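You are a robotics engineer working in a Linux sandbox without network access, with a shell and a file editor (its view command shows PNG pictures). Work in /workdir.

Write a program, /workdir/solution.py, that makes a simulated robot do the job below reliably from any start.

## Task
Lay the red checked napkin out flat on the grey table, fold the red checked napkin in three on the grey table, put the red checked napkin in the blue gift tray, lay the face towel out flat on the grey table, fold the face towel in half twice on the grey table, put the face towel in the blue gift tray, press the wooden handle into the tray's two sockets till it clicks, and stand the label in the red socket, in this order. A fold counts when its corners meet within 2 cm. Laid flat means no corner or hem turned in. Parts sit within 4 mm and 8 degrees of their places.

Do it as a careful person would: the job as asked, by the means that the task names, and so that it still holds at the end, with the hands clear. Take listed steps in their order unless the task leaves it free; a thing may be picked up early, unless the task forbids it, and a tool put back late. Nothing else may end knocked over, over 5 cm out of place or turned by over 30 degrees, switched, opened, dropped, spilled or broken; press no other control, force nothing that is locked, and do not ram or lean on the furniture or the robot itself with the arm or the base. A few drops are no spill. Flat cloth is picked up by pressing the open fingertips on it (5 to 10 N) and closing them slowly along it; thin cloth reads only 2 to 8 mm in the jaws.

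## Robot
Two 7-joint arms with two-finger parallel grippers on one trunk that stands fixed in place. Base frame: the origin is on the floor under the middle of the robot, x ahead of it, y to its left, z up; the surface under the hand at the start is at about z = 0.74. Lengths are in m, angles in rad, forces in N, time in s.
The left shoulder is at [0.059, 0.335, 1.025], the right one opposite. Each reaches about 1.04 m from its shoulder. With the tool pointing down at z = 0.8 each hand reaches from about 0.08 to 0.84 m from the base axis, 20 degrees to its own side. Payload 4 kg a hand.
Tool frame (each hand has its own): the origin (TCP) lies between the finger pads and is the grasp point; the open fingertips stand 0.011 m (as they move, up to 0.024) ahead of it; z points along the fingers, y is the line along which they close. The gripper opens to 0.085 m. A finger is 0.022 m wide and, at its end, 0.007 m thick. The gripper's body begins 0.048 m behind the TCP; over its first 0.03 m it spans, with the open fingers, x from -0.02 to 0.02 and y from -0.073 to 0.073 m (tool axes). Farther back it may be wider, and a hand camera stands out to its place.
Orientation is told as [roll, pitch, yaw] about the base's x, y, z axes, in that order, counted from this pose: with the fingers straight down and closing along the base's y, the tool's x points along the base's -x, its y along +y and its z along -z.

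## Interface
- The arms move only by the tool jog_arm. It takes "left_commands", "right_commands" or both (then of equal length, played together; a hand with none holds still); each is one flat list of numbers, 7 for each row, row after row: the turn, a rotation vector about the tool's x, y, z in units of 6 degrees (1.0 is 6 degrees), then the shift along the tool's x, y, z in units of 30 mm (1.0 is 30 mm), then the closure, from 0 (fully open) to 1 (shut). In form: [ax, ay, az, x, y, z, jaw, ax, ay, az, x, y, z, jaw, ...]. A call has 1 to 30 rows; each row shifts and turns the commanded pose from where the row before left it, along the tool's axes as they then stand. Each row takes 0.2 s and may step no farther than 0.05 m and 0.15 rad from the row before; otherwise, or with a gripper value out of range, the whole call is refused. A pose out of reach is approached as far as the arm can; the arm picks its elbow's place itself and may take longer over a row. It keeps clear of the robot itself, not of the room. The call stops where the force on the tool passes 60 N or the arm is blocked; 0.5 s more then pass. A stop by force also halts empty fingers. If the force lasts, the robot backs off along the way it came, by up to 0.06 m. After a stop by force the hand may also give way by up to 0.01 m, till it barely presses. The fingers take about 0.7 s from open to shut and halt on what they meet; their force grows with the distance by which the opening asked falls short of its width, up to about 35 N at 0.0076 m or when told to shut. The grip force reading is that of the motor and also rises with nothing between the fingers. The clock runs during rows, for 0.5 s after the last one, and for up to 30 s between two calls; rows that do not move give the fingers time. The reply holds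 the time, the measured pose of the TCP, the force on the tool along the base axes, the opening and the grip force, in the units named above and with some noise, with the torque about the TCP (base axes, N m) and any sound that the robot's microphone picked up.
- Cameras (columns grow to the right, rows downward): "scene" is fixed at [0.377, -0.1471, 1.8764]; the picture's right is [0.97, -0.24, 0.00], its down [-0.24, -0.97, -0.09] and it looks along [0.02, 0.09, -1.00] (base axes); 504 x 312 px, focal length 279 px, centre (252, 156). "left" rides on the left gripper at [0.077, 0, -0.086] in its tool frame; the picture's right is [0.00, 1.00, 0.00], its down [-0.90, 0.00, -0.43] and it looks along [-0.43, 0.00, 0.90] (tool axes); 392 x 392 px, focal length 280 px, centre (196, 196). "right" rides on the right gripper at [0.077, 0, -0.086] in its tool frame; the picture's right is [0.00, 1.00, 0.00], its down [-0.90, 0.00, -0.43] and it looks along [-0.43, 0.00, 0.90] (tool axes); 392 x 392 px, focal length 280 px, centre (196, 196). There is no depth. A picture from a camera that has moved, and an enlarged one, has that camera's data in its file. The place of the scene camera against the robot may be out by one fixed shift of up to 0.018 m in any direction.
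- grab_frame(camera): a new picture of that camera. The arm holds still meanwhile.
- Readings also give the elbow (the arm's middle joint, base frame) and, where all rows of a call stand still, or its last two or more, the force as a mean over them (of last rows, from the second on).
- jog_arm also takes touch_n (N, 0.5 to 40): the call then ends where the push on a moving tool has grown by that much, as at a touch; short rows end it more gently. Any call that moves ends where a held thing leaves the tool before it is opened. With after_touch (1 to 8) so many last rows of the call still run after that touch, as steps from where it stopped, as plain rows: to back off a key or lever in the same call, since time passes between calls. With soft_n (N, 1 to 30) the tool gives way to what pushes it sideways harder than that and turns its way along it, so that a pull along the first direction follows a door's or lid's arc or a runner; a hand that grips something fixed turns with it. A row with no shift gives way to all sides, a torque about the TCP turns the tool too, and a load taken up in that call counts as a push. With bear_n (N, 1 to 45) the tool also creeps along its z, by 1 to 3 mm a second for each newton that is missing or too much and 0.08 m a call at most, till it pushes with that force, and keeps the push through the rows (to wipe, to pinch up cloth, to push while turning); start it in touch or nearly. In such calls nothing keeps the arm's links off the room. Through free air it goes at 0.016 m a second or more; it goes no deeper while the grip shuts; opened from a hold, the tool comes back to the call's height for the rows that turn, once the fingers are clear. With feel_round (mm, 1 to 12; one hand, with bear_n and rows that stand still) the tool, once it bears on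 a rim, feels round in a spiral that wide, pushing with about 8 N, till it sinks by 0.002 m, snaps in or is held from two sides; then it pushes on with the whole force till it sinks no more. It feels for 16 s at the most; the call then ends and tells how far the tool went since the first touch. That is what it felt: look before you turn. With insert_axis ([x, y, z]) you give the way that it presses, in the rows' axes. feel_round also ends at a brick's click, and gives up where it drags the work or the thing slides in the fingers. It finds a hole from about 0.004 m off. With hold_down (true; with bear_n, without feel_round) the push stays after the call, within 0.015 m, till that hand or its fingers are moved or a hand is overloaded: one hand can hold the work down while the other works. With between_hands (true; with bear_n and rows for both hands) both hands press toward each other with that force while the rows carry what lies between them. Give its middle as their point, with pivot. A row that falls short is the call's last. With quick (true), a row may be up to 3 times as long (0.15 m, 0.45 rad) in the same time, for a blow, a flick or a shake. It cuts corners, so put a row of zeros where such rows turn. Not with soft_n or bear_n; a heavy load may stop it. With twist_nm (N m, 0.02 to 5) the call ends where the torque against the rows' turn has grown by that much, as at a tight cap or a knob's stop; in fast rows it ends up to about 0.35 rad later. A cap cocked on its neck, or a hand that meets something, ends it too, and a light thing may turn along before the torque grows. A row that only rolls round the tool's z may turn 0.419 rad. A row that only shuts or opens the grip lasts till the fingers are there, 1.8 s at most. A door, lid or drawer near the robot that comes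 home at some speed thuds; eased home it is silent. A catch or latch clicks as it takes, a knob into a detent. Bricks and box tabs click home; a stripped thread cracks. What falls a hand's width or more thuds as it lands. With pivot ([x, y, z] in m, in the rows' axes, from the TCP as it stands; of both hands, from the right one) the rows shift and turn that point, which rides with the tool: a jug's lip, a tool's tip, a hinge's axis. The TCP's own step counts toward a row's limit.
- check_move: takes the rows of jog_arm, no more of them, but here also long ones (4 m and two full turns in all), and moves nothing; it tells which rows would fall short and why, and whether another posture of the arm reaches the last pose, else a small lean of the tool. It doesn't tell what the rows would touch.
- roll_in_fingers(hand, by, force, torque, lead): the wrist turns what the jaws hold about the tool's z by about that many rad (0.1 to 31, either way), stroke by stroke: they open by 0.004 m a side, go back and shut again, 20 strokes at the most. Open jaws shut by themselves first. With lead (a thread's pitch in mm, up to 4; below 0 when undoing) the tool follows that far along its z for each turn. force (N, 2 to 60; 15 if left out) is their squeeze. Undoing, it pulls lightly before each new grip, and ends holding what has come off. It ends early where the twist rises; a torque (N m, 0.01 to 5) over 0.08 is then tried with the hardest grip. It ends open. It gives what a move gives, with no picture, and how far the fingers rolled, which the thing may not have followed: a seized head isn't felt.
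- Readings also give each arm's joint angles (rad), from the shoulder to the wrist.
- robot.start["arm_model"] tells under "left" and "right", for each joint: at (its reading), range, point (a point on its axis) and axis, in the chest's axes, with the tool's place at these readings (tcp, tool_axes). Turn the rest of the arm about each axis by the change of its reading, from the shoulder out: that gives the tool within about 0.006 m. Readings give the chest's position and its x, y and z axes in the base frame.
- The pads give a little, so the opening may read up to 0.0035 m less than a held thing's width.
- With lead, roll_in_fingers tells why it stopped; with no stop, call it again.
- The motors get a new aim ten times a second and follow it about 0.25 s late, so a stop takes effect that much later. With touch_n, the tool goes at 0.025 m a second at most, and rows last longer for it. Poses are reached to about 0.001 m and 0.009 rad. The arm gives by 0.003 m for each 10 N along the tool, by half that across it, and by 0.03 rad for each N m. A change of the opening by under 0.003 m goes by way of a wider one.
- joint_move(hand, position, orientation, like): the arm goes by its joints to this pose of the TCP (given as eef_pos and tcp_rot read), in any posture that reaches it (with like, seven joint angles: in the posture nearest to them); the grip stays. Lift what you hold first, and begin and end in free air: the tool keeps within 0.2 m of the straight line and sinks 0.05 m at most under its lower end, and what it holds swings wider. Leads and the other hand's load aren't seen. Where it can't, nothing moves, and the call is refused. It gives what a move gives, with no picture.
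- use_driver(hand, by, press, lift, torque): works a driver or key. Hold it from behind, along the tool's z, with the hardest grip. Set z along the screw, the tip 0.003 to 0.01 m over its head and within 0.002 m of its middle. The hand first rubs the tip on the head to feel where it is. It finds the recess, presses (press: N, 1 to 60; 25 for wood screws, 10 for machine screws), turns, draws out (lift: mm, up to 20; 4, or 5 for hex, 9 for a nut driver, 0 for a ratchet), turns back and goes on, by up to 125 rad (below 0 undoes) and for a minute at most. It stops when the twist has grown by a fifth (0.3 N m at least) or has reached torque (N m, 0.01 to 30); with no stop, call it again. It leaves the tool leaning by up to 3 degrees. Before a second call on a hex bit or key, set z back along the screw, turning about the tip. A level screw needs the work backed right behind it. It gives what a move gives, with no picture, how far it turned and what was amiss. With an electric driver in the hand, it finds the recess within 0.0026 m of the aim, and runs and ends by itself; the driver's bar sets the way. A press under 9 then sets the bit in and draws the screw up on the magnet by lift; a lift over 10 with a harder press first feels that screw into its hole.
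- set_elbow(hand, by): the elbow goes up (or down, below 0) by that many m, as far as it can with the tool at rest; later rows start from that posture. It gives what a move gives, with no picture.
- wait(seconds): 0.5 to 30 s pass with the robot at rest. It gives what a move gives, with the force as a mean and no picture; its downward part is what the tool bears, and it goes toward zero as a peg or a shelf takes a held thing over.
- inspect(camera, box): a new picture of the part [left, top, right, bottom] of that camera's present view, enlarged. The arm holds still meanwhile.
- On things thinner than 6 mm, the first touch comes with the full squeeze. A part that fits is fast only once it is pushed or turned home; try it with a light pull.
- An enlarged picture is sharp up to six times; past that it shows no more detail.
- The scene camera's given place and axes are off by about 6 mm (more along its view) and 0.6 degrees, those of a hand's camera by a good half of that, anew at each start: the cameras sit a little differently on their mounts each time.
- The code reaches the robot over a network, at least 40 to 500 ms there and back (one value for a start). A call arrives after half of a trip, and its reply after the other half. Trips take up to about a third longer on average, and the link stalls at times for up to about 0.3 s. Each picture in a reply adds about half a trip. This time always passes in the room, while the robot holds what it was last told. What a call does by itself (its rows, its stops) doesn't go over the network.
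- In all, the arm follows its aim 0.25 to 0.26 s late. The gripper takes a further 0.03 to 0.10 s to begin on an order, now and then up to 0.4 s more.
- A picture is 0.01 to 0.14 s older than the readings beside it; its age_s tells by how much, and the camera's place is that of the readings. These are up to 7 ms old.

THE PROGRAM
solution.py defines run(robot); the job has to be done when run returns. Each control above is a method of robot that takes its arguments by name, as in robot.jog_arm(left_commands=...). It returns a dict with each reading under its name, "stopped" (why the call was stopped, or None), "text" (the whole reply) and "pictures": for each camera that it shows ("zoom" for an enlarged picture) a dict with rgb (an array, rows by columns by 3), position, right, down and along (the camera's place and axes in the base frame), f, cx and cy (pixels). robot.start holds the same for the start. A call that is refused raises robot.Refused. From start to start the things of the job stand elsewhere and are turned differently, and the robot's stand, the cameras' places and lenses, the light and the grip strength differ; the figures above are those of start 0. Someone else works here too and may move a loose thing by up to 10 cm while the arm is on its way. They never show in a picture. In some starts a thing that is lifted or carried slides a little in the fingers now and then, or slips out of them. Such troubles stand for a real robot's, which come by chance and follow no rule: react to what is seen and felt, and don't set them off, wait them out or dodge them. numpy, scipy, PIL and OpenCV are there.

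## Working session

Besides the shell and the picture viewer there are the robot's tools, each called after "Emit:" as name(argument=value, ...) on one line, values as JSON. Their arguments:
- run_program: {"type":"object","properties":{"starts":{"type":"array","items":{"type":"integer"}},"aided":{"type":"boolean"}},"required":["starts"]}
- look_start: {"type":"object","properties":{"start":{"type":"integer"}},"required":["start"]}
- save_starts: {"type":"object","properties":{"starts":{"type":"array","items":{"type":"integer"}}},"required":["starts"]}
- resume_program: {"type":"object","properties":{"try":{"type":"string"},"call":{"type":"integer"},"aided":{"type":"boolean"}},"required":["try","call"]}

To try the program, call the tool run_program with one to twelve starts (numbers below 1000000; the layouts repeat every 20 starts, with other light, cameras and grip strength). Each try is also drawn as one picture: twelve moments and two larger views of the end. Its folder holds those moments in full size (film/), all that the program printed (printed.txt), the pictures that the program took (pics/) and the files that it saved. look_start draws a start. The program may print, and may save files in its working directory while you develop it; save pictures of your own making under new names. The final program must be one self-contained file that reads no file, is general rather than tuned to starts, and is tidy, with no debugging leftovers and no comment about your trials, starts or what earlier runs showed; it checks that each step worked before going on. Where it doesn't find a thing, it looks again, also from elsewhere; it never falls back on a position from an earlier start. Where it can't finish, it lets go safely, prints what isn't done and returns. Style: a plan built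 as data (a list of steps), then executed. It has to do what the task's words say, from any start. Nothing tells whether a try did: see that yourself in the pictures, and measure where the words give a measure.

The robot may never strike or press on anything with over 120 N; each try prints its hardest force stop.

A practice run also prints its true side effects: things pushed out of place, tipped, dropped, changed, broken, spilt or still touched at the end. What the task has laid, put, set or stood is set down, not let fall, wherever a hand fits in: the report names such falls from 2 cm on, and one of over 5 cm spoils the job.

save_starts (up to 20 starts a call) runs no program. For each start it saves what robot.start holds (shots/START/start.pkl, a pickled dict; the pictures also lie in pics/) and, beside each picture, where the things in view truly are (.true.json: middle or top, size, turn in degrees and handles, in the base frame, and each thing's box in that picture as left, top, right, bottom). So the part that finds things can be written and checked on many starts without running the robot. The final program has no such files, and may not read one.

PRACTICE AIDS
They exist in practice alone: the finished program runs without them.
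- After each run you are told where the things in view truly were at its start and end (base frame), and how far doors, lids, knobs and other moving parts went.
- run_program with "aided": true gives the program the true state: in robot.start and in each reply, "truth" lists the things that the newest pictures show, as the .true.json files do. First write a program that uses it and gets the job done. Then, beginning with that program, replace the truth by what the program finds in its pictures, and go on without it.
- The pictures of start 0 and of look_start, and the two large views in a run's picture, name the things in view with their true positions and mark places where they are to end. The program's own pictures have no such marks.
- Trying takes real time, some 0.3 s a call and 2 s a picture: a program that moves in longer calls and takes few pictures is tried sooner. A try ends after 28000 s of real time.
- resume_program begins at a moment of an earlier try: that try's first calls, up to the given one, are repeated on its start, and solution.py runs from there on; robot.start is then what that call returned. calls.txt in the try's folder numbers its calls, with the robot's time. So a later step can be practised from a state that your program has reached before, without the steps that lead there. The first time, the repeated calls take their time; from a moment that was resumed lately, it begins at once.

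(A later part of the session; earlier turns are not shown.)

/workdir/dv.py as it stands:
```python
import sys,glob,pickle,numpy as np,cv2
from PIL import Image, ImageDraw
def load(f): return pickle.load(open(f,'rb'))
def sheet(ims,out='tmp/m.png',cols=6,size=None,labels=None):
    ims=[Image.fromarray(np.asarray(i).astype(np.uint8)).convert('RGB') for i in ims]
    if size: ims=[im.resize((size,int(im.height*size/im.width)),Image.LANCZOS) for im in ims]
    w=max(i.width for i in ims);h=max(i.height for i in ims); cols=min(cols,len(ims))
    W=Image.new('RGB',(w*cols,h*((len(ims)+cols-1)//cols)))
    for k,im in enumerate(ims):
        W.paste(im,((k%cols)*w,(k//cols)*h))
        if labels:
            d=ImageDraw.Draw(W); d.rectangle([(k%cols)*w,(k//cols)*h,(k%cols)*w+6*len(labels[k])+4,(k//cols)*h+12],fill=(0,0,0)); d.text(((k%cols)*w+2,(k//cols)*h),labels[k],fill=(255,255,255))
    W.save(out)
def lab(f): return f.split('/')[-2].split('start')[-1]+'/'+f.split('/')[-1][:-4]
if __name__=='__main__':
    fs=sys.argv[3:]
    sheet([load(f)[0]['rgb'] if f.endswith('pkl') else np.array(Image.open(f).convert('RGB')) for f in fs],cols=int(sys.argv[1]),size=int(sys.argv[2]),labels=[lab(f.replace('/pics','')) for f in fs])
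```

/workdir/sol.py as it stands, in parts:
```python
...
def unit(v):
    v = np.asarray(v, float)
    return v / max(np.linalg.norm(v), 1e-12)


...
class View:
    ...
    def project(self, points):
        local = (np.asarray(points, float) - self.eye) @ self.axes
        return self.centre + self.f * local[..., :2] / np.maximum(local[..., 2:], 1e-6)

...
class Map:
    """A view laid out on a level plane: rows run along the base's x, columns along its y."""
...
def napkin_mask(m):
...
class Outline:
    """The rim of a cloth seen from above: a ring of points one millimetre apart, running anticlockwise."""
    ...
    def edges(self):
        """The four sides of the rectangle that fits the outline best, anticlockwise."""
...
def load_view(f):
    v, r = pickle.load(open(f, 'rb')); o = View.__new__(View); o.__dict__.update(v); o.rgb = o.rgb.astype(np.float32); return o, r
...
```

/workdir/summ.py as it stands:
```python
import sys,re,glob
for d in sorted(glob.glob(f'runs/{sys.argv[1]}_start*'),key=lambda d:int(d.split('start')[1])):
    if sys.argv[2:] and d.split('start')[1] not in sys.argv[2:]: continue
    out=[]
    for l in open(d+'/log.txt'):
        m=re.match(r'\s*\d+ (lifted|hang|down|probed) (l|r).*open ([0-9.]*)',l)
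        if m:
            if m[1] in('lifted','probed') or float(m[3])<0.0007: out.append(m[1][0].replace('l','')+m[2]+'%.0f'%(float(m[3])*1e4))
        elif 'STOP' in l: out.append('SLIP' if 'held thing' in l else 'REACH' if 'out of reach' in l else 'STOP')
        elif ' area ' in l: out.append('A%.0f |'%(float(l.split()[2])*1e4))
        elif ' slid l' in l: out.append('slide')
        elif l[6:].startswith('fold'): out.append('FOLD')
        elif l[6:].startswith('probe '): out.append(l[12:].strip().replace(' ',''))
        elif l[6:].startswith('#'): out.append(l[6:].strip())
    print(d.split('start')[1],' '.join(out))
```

Emit:
run_program(starts=[0,1,2,3,4,5,6,7,8,9,10,11], aided=true)

```text
start 0: the program ran to its end; ended at 699 s after 361 calls; force stops 0; side effects: none; picture: runs/023_start0/film.png
truly, at the start (base frame, m): red checked napkin middle [0.412, 0.218, 0.767]; grey table top [0.605, -0.1, 0.74], turned -90.0 degrees; blue gift tray top [0.5, -0.415, 0.743], turned -90.0 degrees; face towel middle [0.636, 0.221, 0.76]; label middle [0.584, 0.062, 0.79], turned -76.0 degrees; tray handle middle [0.62, -0.093, 0.819], turned -76.0 degrees; woven table mat middle [0.394, 0.215, 0.741], turned -89.0 degrees; woven table mat middle [0.631, 0.247, 0.741], turned -86.0 degrees; trimmings holder middle [0.617, -0.069, 0.752], turned -76.0 degrees; gift tray middle [0.492, -0.415, 0.769], turned -90.0 degrees
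truly, at the end (base frame, m): red checked napkin middle [0.412, 0.218, 0.767]; grey table top [0.605, -0.1, 0.74], turned -90.0 degrees; blue gift tray top [0.5, -0.415, 0.743], turned -90.0 degrees; face towel middle [0.518, -0.421, 0.758]; label middle [0.764, 0.042, 0.79], turned -89.0 degrees; tray handle middle [0.763, -0.116, 0.818], turned -89.0 degrees; gift tray middle [0.492, -0.415, 0.769], turned -90.0 degrees; woven table mat middle [0.394, 0.215, 0.741], turned -89.0 degrees; woven table mat middle [0.625, 0.259, 0.741], turned -85.0 degrees

start 1: the program ran to its end; ended at 579 s after 318 calls; force stops 0; side effects: none; picture: runs/023_start1/film.png
truly, at the start (base frame, m): red checked napkin middle [0.41, 0.22, 0.767]; grey table top [0.605, -0.1, 0.74], turned -90.0 degrees; blue gift tray top [0.5, -0.415, 0.743], turned -90.0 degrees; face towel middle [0.636, 0.224, 0.761]; label middle [0.631, 0.026, 0.79], turned -80.0 degrees; tray handle middle [0.655, -0.131, 0.819], turned -80.0 degrees; woven table mat middle [0.403, 0.22, 0.741], turned -96.0 degrees; woven table mat middle [0.625, 0.217, 0.741], turned -93.0 degrees; gift tray middle [0.492, -0.415, 0.769], turned -90.0 degrees; trimmings holder middle [0.654, -0.107, 0.752], turned -80.0 degrees
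truly, at the end (base frame, m): red checked napkin middle [0.458, -0.153, 0.744]; grey table top [0.605, -0.1, 0.74], turned -90.0 degrees; blue gift tray top [0.5, -0.415, 0.743], turned -90.0 degrees; face towel middle [0.636, 0.224, 0.761]; label middle [0.765, 0.027, 0.79], turned -89.0 degrees; tray handle middle [0.768, -0.131, 0.819], turned -90.0 degrees; woven table mat middle [0.403, 0.22, 0.741], turned -96.0 degrees; woven table mat middle [0.625, 0.217, 0.741], turned -93.0 degrees; gift tray middle [0.492, -0.415, 0.769], turned -90.0 degrees

start 2: the program ran to its end; ended at 571 s after 302 calls; force stops 0; side effects: none; picture: runs/023_start2/film.png
truly, at the start (base frame, m): red checked napkin middle [0.416, 0.217, 0.766]; grey table top [0.605, -0.1, 0.74], turned -90.0 degrees; blue gift tray top [0.5, -0.415, 0.743], turned -90.0 degrees; face towel middle [0.637, 0.221, 0.759]; label middle [0.664, 0.01, 0.79], turned -66.0 degrees; tray handle middle [0.725, -0.136, 0.819], turned -66.0 degrees; gift tray middle [0.492, -0.415, 0.769], turned -90.0 degrees; woven table mat middle [0.387, 0.156, 0.741], turned -88.0 degrees; trimmings holder middle [0.719, -0.113, 0.752], turned -66.0 degrees; woven table mat middle [0.649, 0.163, 0.741], turned -98.0 degrees
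truly, at the end (base frame, m): red checked napkin middle [0.558, -0.12, 0.742]; grey table top [0.605, -0.1, 0.74], turned -90.0 degrees; blue gift tray top [0.5, -0.415, 0.743], turned -90.0 degrees; face towel middle [0.637, 0.221, 0.759]; label middle [0.754, 0.032, 0.79], turned -82.0 degrees; tray handle middle [0.771, -0.125, 0.818], turned -83.0 degrees; woven table mat middle [0.387, 0.156, 0.741], turned -88.0 degrees; trimmings holder middle [0.774, -0.1, 0.752], turned -83.0 degrees; gift tray middle [0.492, -0.415, 0.769], turned -90.0 degrees

start 3: the program ran to its end; ended at 646 s after 354 calls; force stops 0; side effects: none; picture: runs/023_start3/film.png
truly, at the start (base frame, m): red checked napkin middle [0.412, 0.22, 0.768]; grey table top [0.605, -0.1, 0.74], turned -90.0 degrees; blue gift tray top [0.5, -0.415, 0.743], turned -90.0 degrees; face towel middle [0.638, 0.22, 0.76]; label middle [0.722, 0.054, 0.79], turned -98.0 degrees; tray handle middle [0.698, -0.103, 0.819], turned -98.0 degrees; woven table mat middle [0.624, 0.253, 0.741], turned -88.0 degrees; woven table mat middle [0.396, 0.236, 0.741], turned -95.0 degrees; trimmings holder middle [0.704, -0.079, 0.752], turned -98.0 degrees; gift tray middle [0.492, -0.415, 0.769], turned -90.0 degrees
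truly, at the end (base frame, m): red checked napkin middle [0.489, -0.407, 0.747]; grey table top [0.605, -0.1, 0.74], turned -90.0 degrees; blue gift tray top [0.498, -0.409, 0.743], turned -92.0 degrees; face towel middle [0.513, -0.421, 0.76]; label middle [0.767, 0.041, 0.79], turned -90.0 degrees; tray handle middle [0.763, -0.117, 0.818], turned -90.0 degrees; gift tray middle [0.49, -0.409, 0.769], turned -92.0 degrees; woven table mat middle [0.396, 0.236, 0.741], turned -95.0 degrees; woven table mat middle [0.619, 0.26, 0.741], turned -88.0 degrees

start 4: the program ran to its end; ended at 566 s after 271 calls; force stops 0; side effects: none; picture: runs/023_start4/film.png
truly, at the start (base frame, m): red checked napkin middle [0.412, 0.219, 0.768]; grey table top [0.605, -0.1, 0.74], turned -90.0 degrees; blue gift tray top [0.5, -0.415, 0.743], turned -90.0 degrees; face towel middle [0.636, 0.223, 0.76]; label middle [0.588, 0.031, 0.79], turned -76.0 degrees; tray handle middle [0.623, -0.124, 0.819], turned -76.0 degrees; trimmings holder middle [0.62, -0.1, 0.752], turned -76.0 degrees; gift tray middle [0.492, -0.415, 0.769], turned -90.0 degrees; woven table mat middle [0.398, 0.238, 0.741], turned -82.0 degrees; woven table mat middle [0.648, 0.201, 0.741], turned -81.0 degrees
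truly, at the end (base frame, m): red checked napkin middle [0.461, -0.12, 0.743]; grey table top [0.605, -0.1, 0.74], turned -90.0 degrees; blue gift tray top [0.5, -0.415, 0.743], turned -90.0 degrees; face towel middle [0.636, 0.223, 0.76]; label middle [0.766, 0.03, 0.79], turned -90.0 degrees; tray handle middle [0.769, -0.128, 0.819], turned -90.0 degrees; woven table mat middle [0.398, 0.238, 0.741], turned -82.0 degrees

start 5: the program ran to its end; ended at 644 s after 322 calls; force stops 0; side effects: none; picture: runs/023_start5/film.png
truly, at the start (base frame, m): red checked napkin middle [0.413, 0.225, 0.768]; grey table top [0.605, -0.1, 0.74], turned -90.0 degrees; blue gift tray top [0.5, -0.415, 0.743], turned -90.0 degrees; face towel middle [0.636, 0.222, 0.76]; label middle [0.663, 0.043, 0.79], turned -114.0 degrees; tray handle middle [0.597, -0.102, 0.819], turned -114.0 degrees; trimmings holder middle [0.609, -0.081, 0.752], turned -114.0 degrees; gift tray middle [0.492, -0.415, 0.769], turned -90.0 degrees; woven table mat middle [0.383, 0.155, 0.741], turned -89.0 degrees; woven table mat middle [0.595, 0.257, 0.741], turned -91.0 degrees
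truly, at the end (base frame, m): red checked napkin middle [0.476, -0.122, 0.746]; grey table top [0.605, -0.1, 0.74], turned -90.0 degrees; blue gift tray top [0.499, -0.421, 0.743], turned -89.0 degrees; face towel middle [0.637, 0.22, 0.758]; label middle [0.766, 0.023, 0.79], turned -90.0 degrees; tray handle middle [0.763, -0.135, 0.818], turned -90.0 degrees; woven table mat middle [0.595, 0.257, 0.741], turned -91.0 degrees; woven table mat middle [0.38, 0.157, 0.741], turned -89.0 degrees

start 6: the program ran to its end; ended at 562 s after 292 calls; force stops 0; side effects: none; picture: runs/023_start6/film.png
truly, at the start (base frame, m): red checked napkin middle [0.411, 0.219, 0.767]; grey table top [0.605, -0.1, 0.74], turned -90.0 degrees; blue gift tray top [0.5, -0.415, 0.743], turned -90.0 degrees; face towel middle [0.637, 0.22, 0.759]; label middle [0.555, 0.065, 0.79], turned -82.0 degrees; tray handle middle [0.575, -0.092, 0.819], turned -82.0 degrees; woven table mat middle [0.396, 0.118, 0.741], turned -82.0 degrees; trimmings holder middle [0.575, -0.068, 0.752], turned -82.0 degrees; gift tray middle [0.492, -0.415, 0.769], turned -90.0 degrees; woven table mat middle [0.654, 0.216, 0.741], turned -93.0 degrees
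truly, at the end (base frame, m): red checked napkin middle [0.375, -0.103, 0.752]; grey table top [0.605, -0.1, 0.74], turned -90.0 degrees; blue gift tray top [0.5, -0.415, 0.743], turned -90.0 degrees; face towel middle [0.638, 0.232, 0.756]; label middle [0.765, 0.032, 0.79], turned -90.0 degrees; tray handle middle [0.771, -0.127, 0.819], turned -90.0 degrees; woven table mat middle [0.398, 0.115, 0.741], turned -83.0 degrees; gift tray middle [0.492, -0.415, 0.769], turned -90.0 degrees

start 7: the program ran to its end; ended at 568 s after 272 calls; force stops 0; side effects: none; picture: runs/023_start7/film.png
truly, at the start (base frame, m): red checked napkin middle [0.401, 0.225, 0.764]; grey table top [0.605, -0.1, 0.74], turned -90.0 degrees; blue gift tray top [0.5, -0.415, 0.743], turned -90.0 degrees; face towel middle [0.636, 0.224, 0.762]; label middle [0.648, 0.065, 0.79], turned -92.0 degrees; tray handle middle [0.638, -0.094, 0.819], turned -92.0 degrees; trimmings holder middle [0.642, -0.07, 0.752], turned -92.0 degrees; woven table mat middle [0.387, 0.127, 0.741], turned -90.0 degrees; gift tray middle [0.492, -0.415, 0.769], turned -90.0 degrees; woven table mat middle [0.651, 0.221, 0.741], turned -98.0 degrees
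truly, at the end (base frame, m): red checked napkin middle [0.605, -0.136, 0.745]; grey table top [0.605, -0.1, 0.74], turned -90.0 degrees; blue gift tray top [0.5, -0.415, 0.743], turned -90.0 degrees; face towel middle [0.636, 0.224, 0.762]; label middle [0.766, 0.032, 0.79], turned -90.0 degrees; tray handle middle [0.763, -0.126, 0.818], turned -90.0 degrees; woven table mat middle [0.387, 0.127, 0.741], turned -90.0 degrees; woven table mat middle [0.651, 0.221, 0.741], turned -98.0 degrees; gift tray middle [0.492, -0.415, 0.769], turned -90.0 degrees

start 8: the program ran to its end; ended at 583 s after 286 calls; force stops 0; side effects: none; picture: runs/023_start8/film.png
truly, at the start (base frame, m): red checked napkin middle [0.41, 0.219, 0.767]; grey table top [0.605, -0.1, 0.74], turned -90.0 degrees; blue gift tray top [0.5, -0.415, 0.743], turned -90.0 degrees; face towel middle [0.633, 0.223, 0.759]; label middle [0.602, 0.057, 0.79], turned -70.0 degrees; tray handle middle [0.654, -0.093, 0.819], turned -70.0 degrees; woven table mat middle [0.401, 0.2, 0.741], turned -88.0 degrees; gift tray middle [0.492, -0.415, 0.769], turned -90.0 degrees; woven table mat middle [0.661, 0.234, 0.741], turned -92.0 degrees; trimmings holder middle [0.649, -0.069, 0.752], turned -70.0 degrees
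truly, at the end (base frame, m): red checked napkin middle [0.665, -0.148, 0.755]; grey table top [0.605, -0.1, 0.74], turned -90.0 degrees; blue gift tray top [0.5, -0.415, 0.743], turned -90.0 degrees; face towel middle [0.633, 0.223, 0.759]; label middle [0.765, 0.048, 0.79], turned -89.0 degrees; tray handle middle [0.762, -0.11, 0.818], turned -90.0 degrees; woven table mat middle [0.401, 0.2, 0.741], turned -88.0 degrees; gift tray middle [0.492, -0.415, 0.769], turned -90.0 degrees; woven table mat middle [0.661, 0.234, 0.741], turned -92.0 degrees

start 9: the program ran to its end; ended at 629 s after 322 calls; force stops 0; side effects: none; picture: runs/023_start9/film.png
truly, at the start (base frame, m): red checked napkin middle [0.409, 0.225, 0.765]; grey table top [0.605, -0.1, 0.74], turned -90.0 degrees; blue gift tray top [0.5, -0.415, 0.743], turned -90.0 degrees; face towel middle [0.636, 0.224, 0.762]; label middle [0.52, 0.059, 0.79], turned -75.0 degrees; tray handle middle [0.559, -0.095, 0.819], turned -75.0 degrees; woven table mat middle [0.403, 0.247, 0.741], turned -97.0 degrees; woven table mat middle [0.633, 0.237, 0.741], turned -92.0 degrees; trimmings holder middle [0.556, -0.071, 0.752], turned -75.0 degrees; gift tray middle [0.492, -0.415, 0.769], turned -90.0 degrees; woven caddy middle [0.84, 0.39, 0.795], turned -86.0 degrees
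truly, at the end (base frame, m): red checked napkin middle [0.485, -0.397, 0.753]; grey table top [0.605, -0.1, 0.74], turned -90.0 degrees; blue gift tray top [0.497, -0.408, 0.743], turned -92.0 degrees; face towel middle [0.472, -0.132, 0.743]; label middle [0.765, 0.034, 0.79], turned -90.0 degrees; tray handle middle [0.762, -0.124, 0.818], turned -90.0 degrees; woven table mat middle [0.403, 0.248, 0.741], turned -97.0 degrees; woven table mat middle [0.623, 0.258, 0.741], turned -89.0 degrees; gift tray middle [0.489, -0.408, 0.769], turned -92.0 degrees

start 10: the program ran to its end; ended at 567 s after 306 calls; force stops 0; side effects: none; picture: runs/023_start10/film.png
truly, at the start (base frame, m): red checked napkin middle [0.405, 0.227, 0.764]; grey table top [0.605, -0.1, 0.74], turned -90.0 degrees; blue gift tray top [0.5, -0.415, 0.743], turned -90.0 degrees; face towel middle [0.636, 0.223, 0.759]; label middle [0.565, 0.017, 0.79], turned -86.0 degrees; tray handle middle [0.572, -0.142, 0.819], turned -86.0 degrees; woven table mat middle [0.389, 0.226, 0.741], turned -94.0 degrees; trimmings holder middle [0.573, -0.117, 0.752], turned -86.0 degrees; woven table mat middle [0.643, 0.23, 0.741], turned -81.0 degrees; gift tray middle [0.492, -0.415, 0.769], turned -90.0 degrees
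truly, at the end (base frame, m): red checked napkin middle [0.467, -0.131, 0.743]; grey table top [0.605, -0.1, 0.74], turned -90.0 degrees; blue gift tray top [0.5, -0.415, 0.743], turned -90.0 degrees; face towel middle [0.636, 0.223, 0.759]; label middle [0.767, 0.024, 0.79], turned -90.0 degrees; tray handle middle [0.763, -0.134, 0.818], turned -90.0 degrees; woven table mat middle [0.389, 0.226, 0.741], turned -94.0 degrees; woven table mat middle [0.643, 0.23, 0.741], turned -81.0 degrees

start 11: the program ran to its end; ended at 619 s after 337 calls; force stops 0; side effects: none; picture: runs/023_start11/film.png
truly, at the start (base frame, m): red checked napkin middle [0.412, 0.22, 0.769]; grey table top [0.605, -0.1, 0.74], turned -90.0 degrees; blue gift tray top [0.5, -0.415, 0.743], turned -90.0 degrees; face towel middle [0.636, 0.224, 0.762]; label middle [0.628, 0.027, 0.79], turned -95.0 degrees; tray handle middle [0.611, -0.131, 0.819], turned -95.0 degrees; woven table mat middle [0.393, 0.189, 0.741], turned -97.0 degrees; gift tray middle [0.492, -0.415, 0.769], turned -90.0 degrees; woven table mat middle [0.618, 0.228, 0.741], turned -86.0 degrees; trimmings holder middle [0.616, -0.107, 0.752], turned -95.0 degrees
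truly, at the end (base frame, m): red checked napkin middle [0.477, -0.385, 0.75]; grey table top [0.605, -0.1, 0.74], turned -90.0 degrees; blue gift tray top [0.497, -0.406, 0.743], turned -92.0 degrees; face towel middle [0.454, -0.129, 0.743]; label middle [0.766, 0.024, 0.79], turned -90.0 degrees; tray handle middle [0.763, -0.134, 0.818], turned -90.0 degrees; woven table mat middle [0.392, 0.187, 0.741], turned -97.0 degrees; woven table mat middle [0.605, 0.213, 0.741], turned -80.0 degrees
```

```bash
cd /workdir; python3 summ.py 023; cat seq.py grid.py
```

```text
0 A373 | l45 r0 r0 r35 SLIP hr6 A350 | l40 r36 A756 | FOLD l25 r36 A378 | #b 0.003 FOLD l73 r69 A196 | #stack 11 FOLD r98 A195 | #tray 14 #tray 15 A194 | r41 A199 | l23 r41 A452 | l36 r45 A764 | FOLD l34 r59 A375 | #b 0.003 FOLD l74 r81 A203 | #stack 28 FOLD r148 A199 | #tray 31 #tray 32 A199 | r41 A331 | l37 r70 A348 | l65 r63 A352 | l41 r70 A361 | SLIP l42 r1 SLIP r0 r31 SLIP hr1 A369 | l62 r41 A668 | slide A765 | FOLD l33 r31 A384 | #b 0.003 FOLD l81 r79 A208 | #stack 53 FOLD r95 A195 | #tray 56 #tray 57
1 A135 | l1 l8 A200 | l17 r40 A324 | l15 r20 A613 | slide A677 | #rub21 True A641 | l18 r18 A664 | slide A684 | #rub19 True A637 | l21 r22 A651 | slide A685 | #rub18 True A643 | l23 r17 A675 | slide A686 | #rub17 True A646 | l23 r22 #flip A587 | slide A591 | l25 r31 A555 | slide A580 | l25 r32 A564 | slide A582 | l19 r20 SLIP hl0 A256 | l20 r15 A486 | l26 r17 A607 | #the red checked napkin does not come to lie flat
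2 A140 | l24 A211 | l23 r24 A291 | l21 r24 A408 | l21 r39 A349 | l18 r21 A606 | slide A676 | FOLD l24 r21 # hems [0.0095, 0.0191] A222 | #end 19 FOLD l32 r59 l26 l20 #nocarry A205 | l61 r51 A193 | l19 r20 A320 | l36 r20 A270 | l0 r16 l27 A554 | slide A655 | #rub15 True #rub11 True A664 | l18 r22 A569 | slide A662 | #rub11 True A673 | #the red checked napkin does not come to lie flat
3 A137 | l41 A165 | l3 l13 SLIP hl0 A207 | l19 A215 | l42 r1 r18 A216 | l20 r22 A252 | l16 r69 A509 | l16 r15 A638 | slide A662 | l15 r15 A625 | slide A673 | FOLD l20 r22 # hems [0.01, 0.0073] A227 | #end 27 FOLD l21 r68 l84 A188 | #tray 30 A381 | l35 r0 r5 r31 SLIP hr0 A420 | l62 r0 r44 A564 | l34 r47 A728 | slide A772 | FOLD l39 r41 A395 | #b 0.003 FOLD l52 r67 l61 A198 | #stack 46 FOLD r139 A196 | #tray 49 #tray 50
4 A130 | l45 A166 | l22 r23 A224 | l21 r19 A159 | l40 A167 | l47 r31 A164 | r23 A168 | l28 r76 A285 | l24 r25 A287 | l19 r19 A501 | l21 r20 A607 | slide A653 | #rub10 True #rub13 True A643 | l19 r19 A606 | slide A663 | #rub17 True A641 | l25 r24 #flip A577 | slide A597 | #the red checked napkin does not come to lie flat
5 A141 | l26 A226 | l22 r13 A327 | l9 SLIP hl3 A209 | l24 r21 A234 | l17 r24 A197 | l25 r24 A206 | r0 r16 A267 | l21 r17 A387 | l18 r25 A559 | slide A643 | #rub10 True #rub14 True #rub18 True A659 | l19 r15 A651 | slide A677 | #rub11 True A655 | l20 r27 A670 | slide A685 | #rub9 True A673 | FOLD l16 r22 # hems [0.0, 0.011] A228 | #end 43 FOLD l29 r31 l32 r35 l32 #nocarry A219 | #the red checked napkin does not come to lie flat
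6 A135 | l33 A172 | l18 A229 | l22 r18 A357 | l19 r26 SLIP hr1 A269 | l19 r21 STOP A199 | l44 r28 A139 | l87 A151 | l9 SLIP hl0 A205 | l20 r32 A260 | l25 r32 A234 | l18 r24 A231 | l20 r17 A209 | l29 r24 A380 | l15 r24 A472 | l25 r21 A187 | #the red checked napkin does not come to lie flat
7 A134 | l20 A187 | l21 r20 A280 | l27 r16 A305 | l25 r25 A293 | l16 r37 A341 | l23 r23 A611 | slide A656 | #rub16 True #rub12 True A646 | l24 r19 A656 | slide A673 | #rub16 True A637 | l20 r22 #flip A575 | slide A581 | l15 r20 A578 | slide A579 | l24 r33 A564 | slide A574 | l27 r30 A522 | #the red checked napkin does not come to lie flat
8 A131 | l19 A179 | l34 r30 A276 | l16 r25 A312 | l31 r25 A172 | l29 r25 A144 | r24 A135 | l34 A138 | l31 A154 | l29 A162 | l28 A160 | l19 A175 | l38 r28 A223 | l28 r21 A227 | l72 r21 A246 | l15 r20 SLIP hl0 A251 | l21 r20 A144 | #the red checked napkin does not come to lie flat
9 A131 | l22 A257 | l16 A307 | l19 r26 A363 | l16 r14 A191 | l12 r24 A202 | r9 A133 | l14 A147 | l15 A326 | l17 r22 A326 | l16 r21 A580 | slide A640 | #rub22 True #rub9 True A645 | l23 r13 A646 | slide A661 | #rub9 True A675 | FOLD l20 r16 # hems [0.0094, 0.0123] A225 | #end 37 FOLD l63 r47 A223 | #tray 40 A359 | SLIP l67 r4 r0 r35 SLIP hr0 A412 | l27 r37 A752 | #the face towel does not come to lie flat
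10 A161 | l19 A238 | l29 r16 A186 | r18 A290 | l26 r23 A180 | l23 r18 A336 | l16 r18 A585 | slide A625 | #rub37 True #rub28 True A222 | l47 r16 A274 | l19 r18 A166 | l1 l25 A232 | l24 r19 A310 | l22 r16 A449 | l14 r21 A564 | slide A657 | #rub18 True #rub24 True A628 | l19 r19 A650 | #the red checked napkin does not come to lie flat
11 A148 | l28 A187 | l26 A187 | l18 r19 A178 | l22 r22 A253 | l23 r27 A228 | l35 r26 A241 | l17 r23 A248 | l20 r30 STOP A340 | l23 r2 r18 A634 | slide A664 | l19 r18 A647 | slide A686 | FOLD l15 r14 # hems [0.0086, 0.007] A241 | #end 32 FOLD l40 r29 r24 r35 A195 | #tray 35 A365 | l54 r0 r39 SLIP hr1 A409 | l32 r55 A492 | l39 r34 A764 | #the face towel does not come to lie flat
import glob,sys,numpy as np
from PIL import Image
from dv import sheet
ims=[];labs=[]; cols=int(sys.argv[2]); size=int(sys.argv[3])
for a in sys.argv[4:]:
    k,lo,hi=(a.split(':')+['0','999'])[:3] if ':' not in a else a.split(':')
    fs=[f for f in sorted(glob.glob(f'runs/{sys.argv[1]}_start{k}/o_*.png')) if int(lo)<=int(f[-7:-4])<=int(hi)]
    for f in fs+[None]*(-len(fs)%cols):
        W=Image.new('RGB',(390,390))
        if f: W.paste(Image.open(f),(0,0))
        ims.append(np.array(W)); labs.append(f'{k} '+f[-7:-4] if f else '')
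sheet(ims,'tmp/m.png',cols,size,labs)
import glob,sys,numpy as np
from PIL import Image
from dv import sheet
ims=[];labs=[]; cols=int(sys.argv[2]); size=int(sys.argv[3])
for k in sys.argv[4:]:
    fs=sorted(glob.glob(f'runs/{sys.argv[1]}_start{k}/o_*.png'))[-cols:]
    for f in fs+[None]*(cols-len(fs)):
        W=Image.new('RGB',(390,390))
        if f: W.paste(Image.open(f),(0,0))
        ims.append(np.array(W)); labs.append(f'{k} '+f[-7:-4] if f else '')
sheet(ims,'tmp/m.png',cols,size,labs)
```

```bash
cd /workdir; python3 seq.py 023 6 330 1:6:30 7:12:30
```

```text
(no output)
```

View /workdir/tmp/m.png

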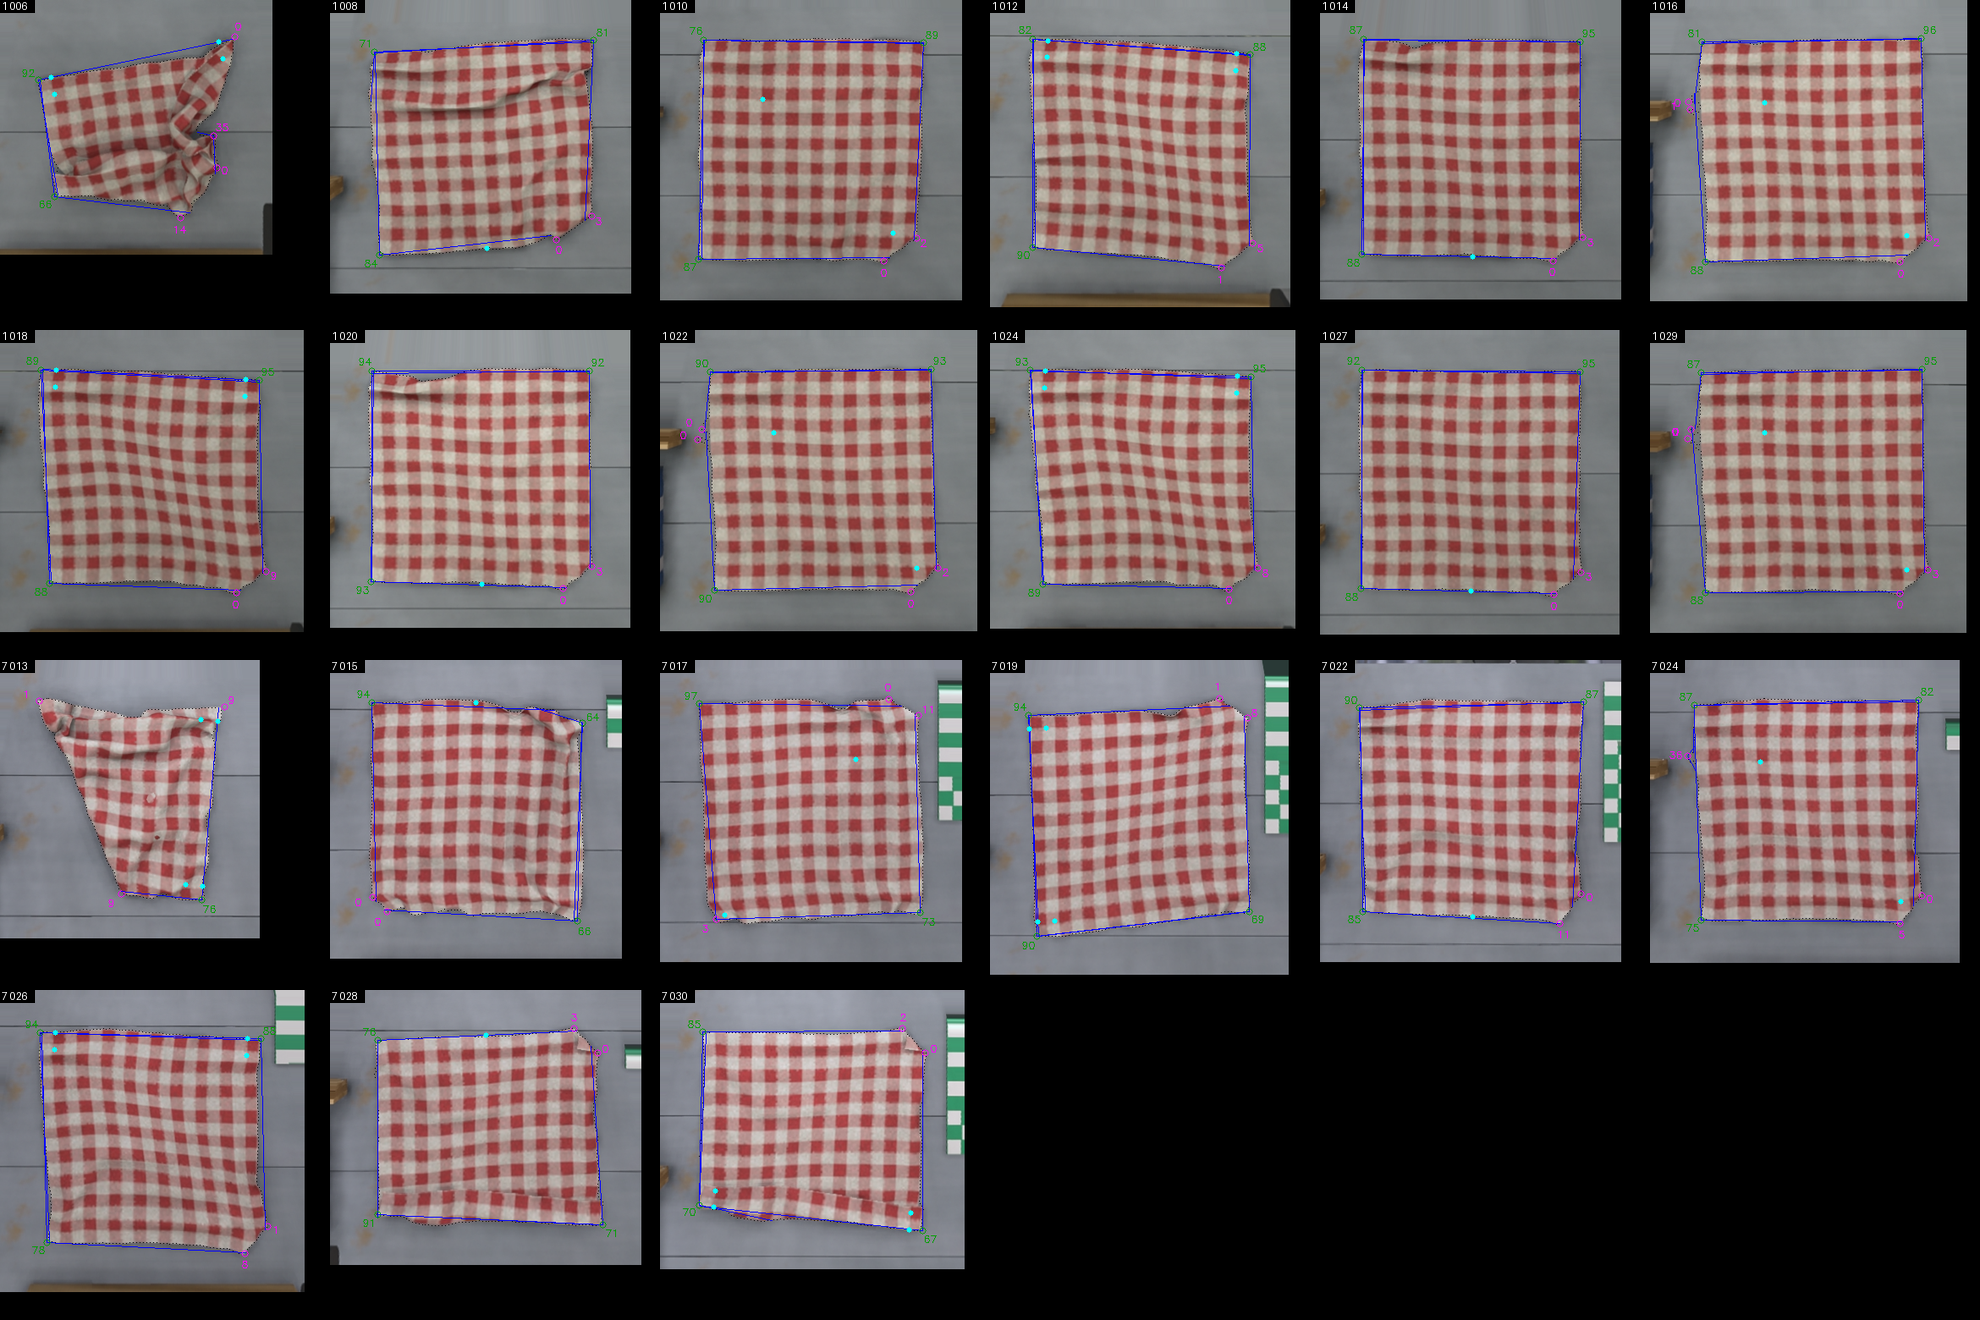

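```bash
cd /workdir; python3 seq.py 023 8 250 8:0:40 6:0:40 4:0:22
```

```text
(no output)
```

View /workdir/tmp/m.png

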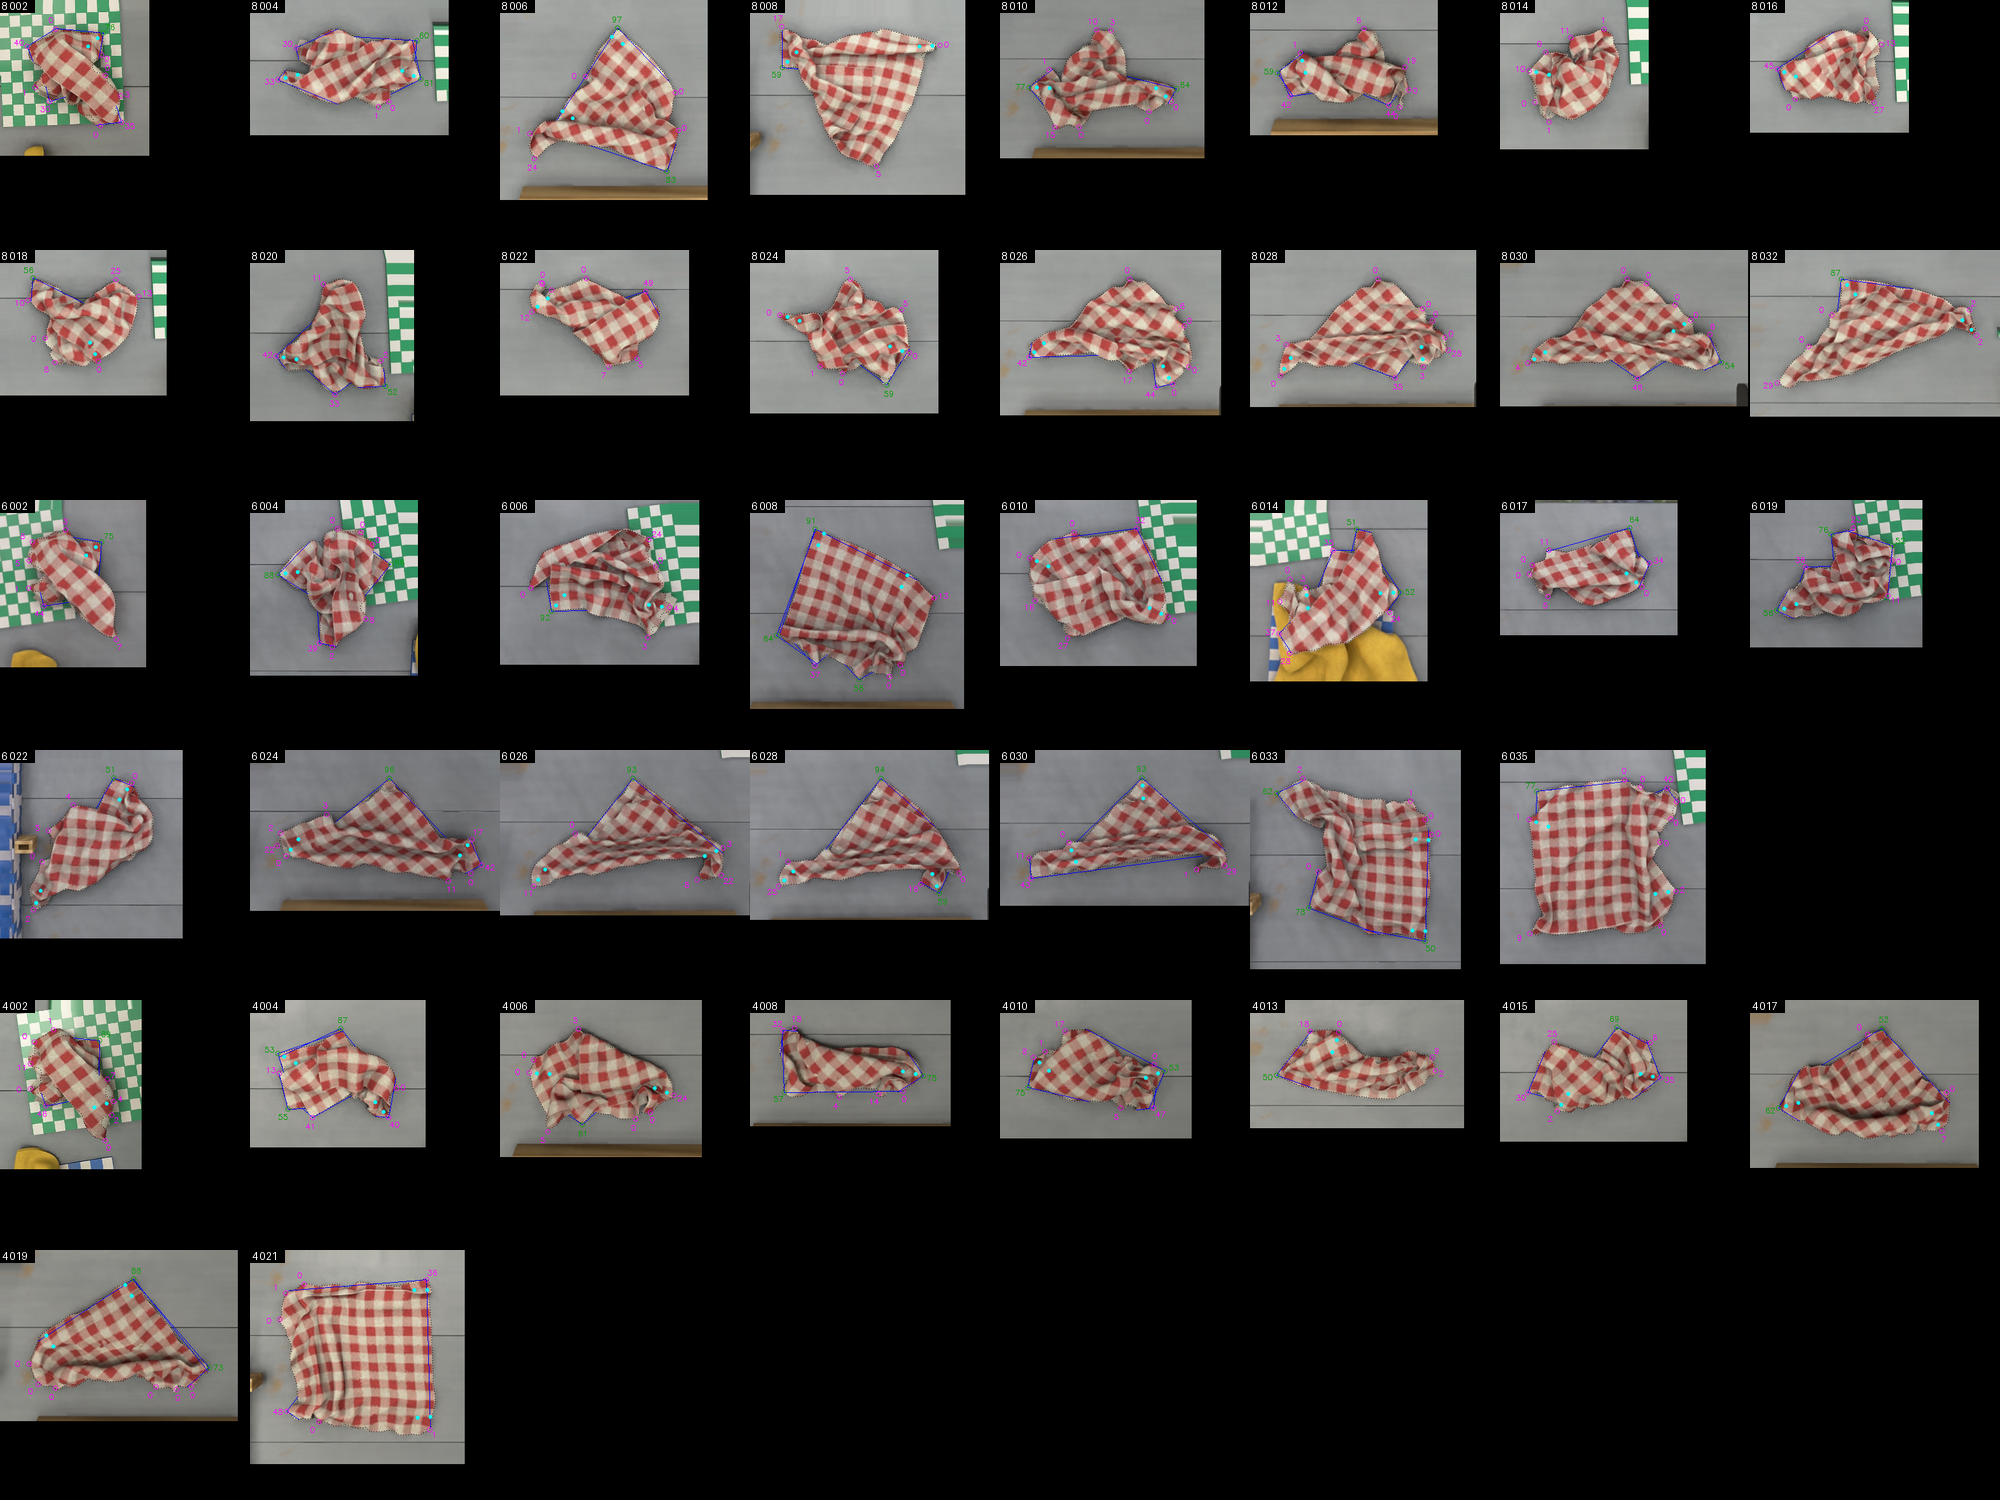

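```bash
cd /workdir; cat > t20.py <<'EOF'
import sys,numpy as np,cv2
from sol import *
from dv import sheet
ims=[];labs=[]
for a in sys.argv[2:]:
    k,n,x,y=a.split(':')
    v,r=load_view(f'runs/{sys.argv[1]}_start{k}/v{int(n):03d}.pkl')
    m=Map(v,0.742,(0.28,0.8),(-0.35,0.1)); o=Outline(m,napkin_mask(m))
    c=max((e.ends[0] for e in o.edges()),key=lambda p:p@[float(x),float(y)]); c=c+unit(o.middle-c)*0.03
    X,Y=np.meshgrid(np.linspace(-.045,.045,400)+c[0],np.linspace(-.045,.045,400)+c[1],indexing='ij')
    px=v.project(np.stack([X,Y,X*0+0.742],-1)).astype(np.float32)
    im=cv2.remap(v.rgb,px[...,0],px[...,1],cv2.INTER_CUBIC)
    ims.append(np.clip(im*1.25,0,255).astype(np.uint8)); labs.append(a)
sheet(ims,'tmp/m.png',5,390,labs)
EOF
python3 t20.py 023 7:15:-1:1 7:17:-1:1 7:19:-1:1 7:22:1:1 7:24:1:1 7:26:1:1 7:28:-1:1 7:30:-1:1 7:32:-1:1 7:34:-1:1 1:8:1:1 1:10:1:1 1:14:1:1 1:29:1:1 1:33:-1:1; ls runs/023_start1/o_* runs/023_start7/o_* | tr '\n' ' '
```

```text
runs/023_start1/o_002.png runs/023_start1/o_004.png runs/023_start1/o_006.png runs/023_start1/o_008.png runs/023_start1/o_010.png runs/023_start1/o_012.png runs/023_start1/o_014.png runs/023_start1/o_016.png runs/023_start1/o_018.png runs/023_start1/o_020.png runs/023_start1/o_022.png runs/023_start1/o_024.png runs/023_start1/o_027.png runs/023_start1/o_029.png runs/023_start1/o_031.png runs/023_start1/o_033.png runs/023_start1/o_035.png runs/023_start1/o_037.png runs/023_start1/o_039.png runs/023_start1/o_041.png runs/023_start1/o_043.png runs/023_start1/o_045.png runs/023_start1/o_047.png runs/023_start7/o_002.png runs/023_start7/o_004.png runs/023_start7/o_007.png runs/023_start7/o_009.png runs/023_start7/o_011.png runs/023_start7/o_013.png runs/023_start7/o_015.png runs/023_start7/o_017.png runs/023_start7/o_019.png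 runs/023_start7/o_022.png runs/023_start7/o_024.png runs/023_start7/o_026.png runs/023_start7/o_028.png runs/023_start7/o_030.png runs/023_start7/o_032.png runs/023_start7/o_034.png runs/023_start7/o_036.png runs/023_start7/o_038.png 
```

View /workdir/tmp/m.png

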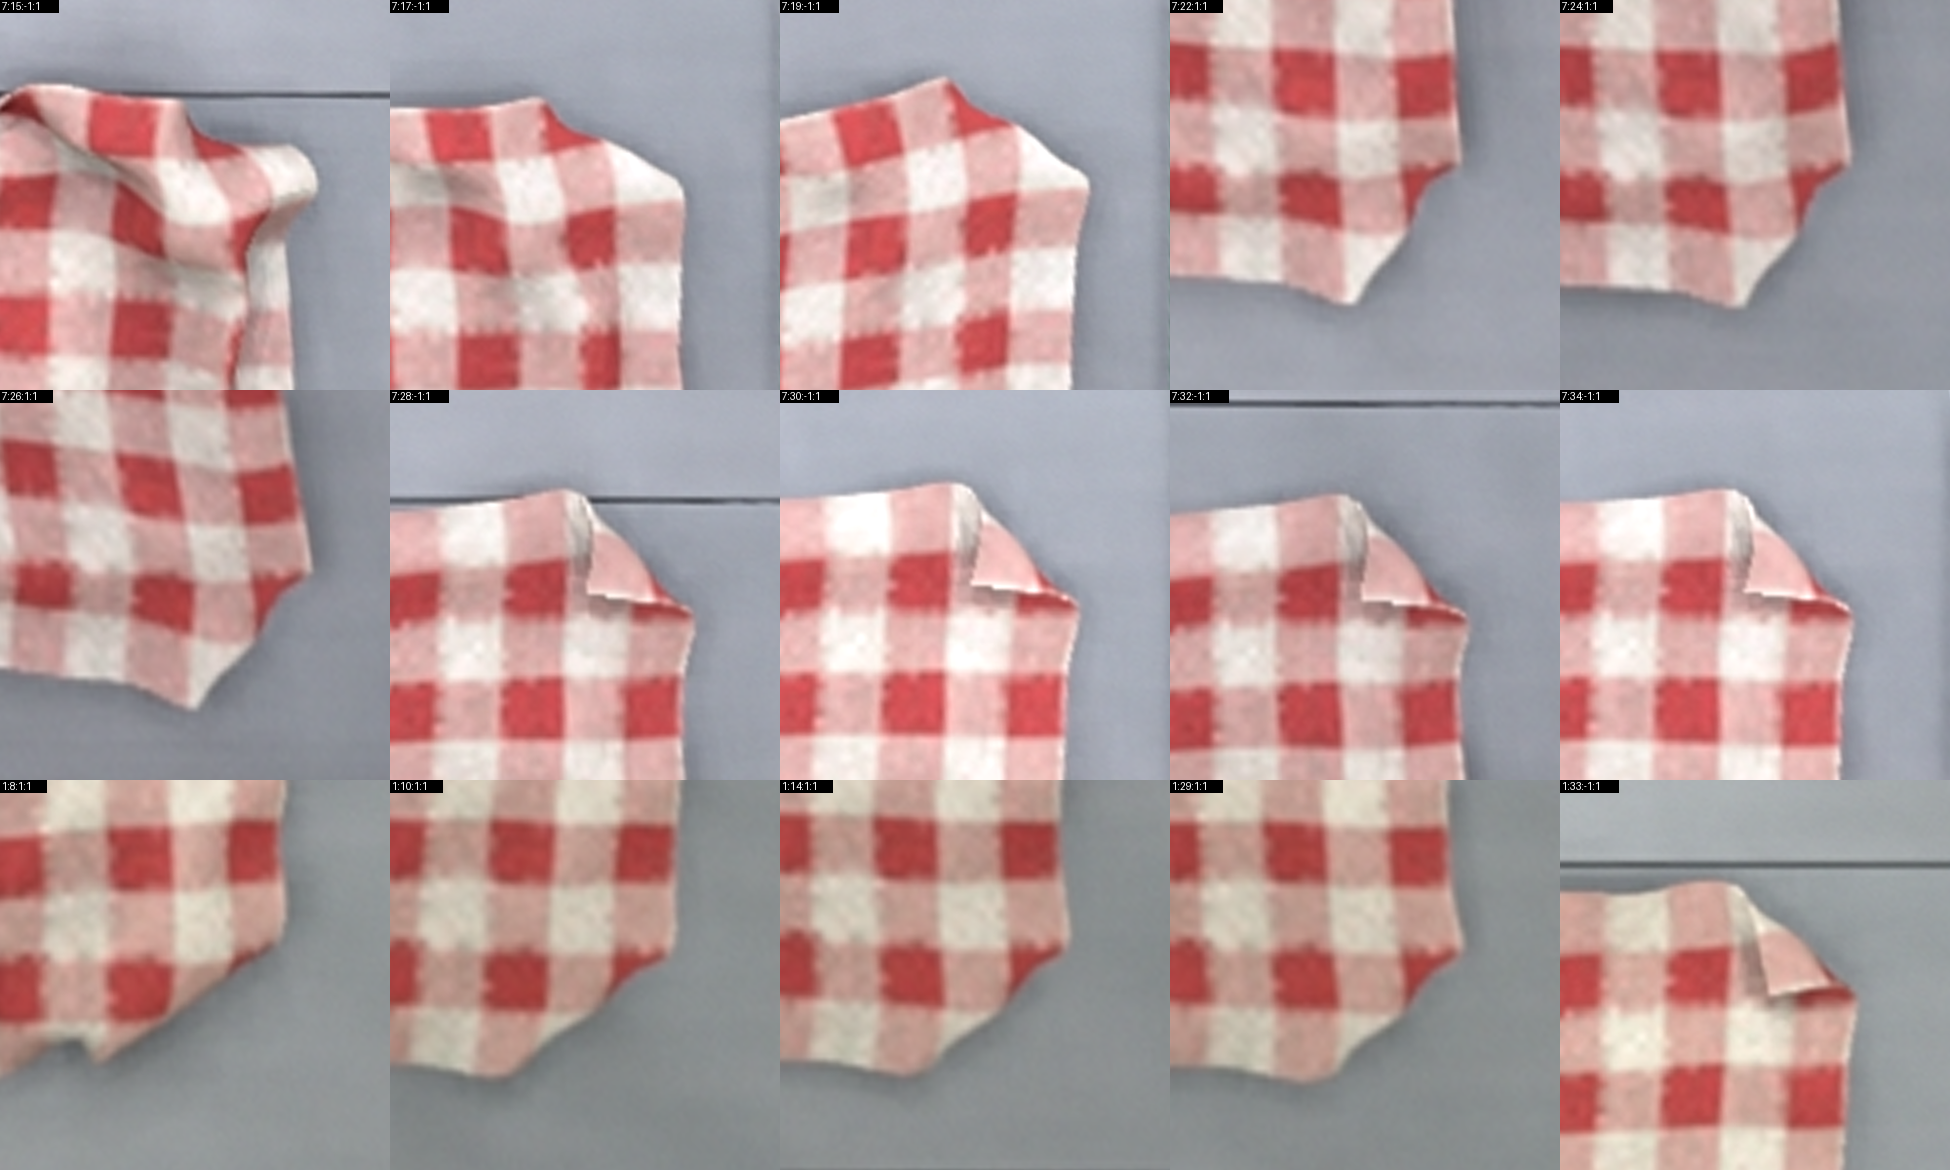

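```bash
cd /workdir; python3 seq.py 023 7 285 9:20:42 5:18:48 10:12:18 4:22:36
```

```text
(no output)
```

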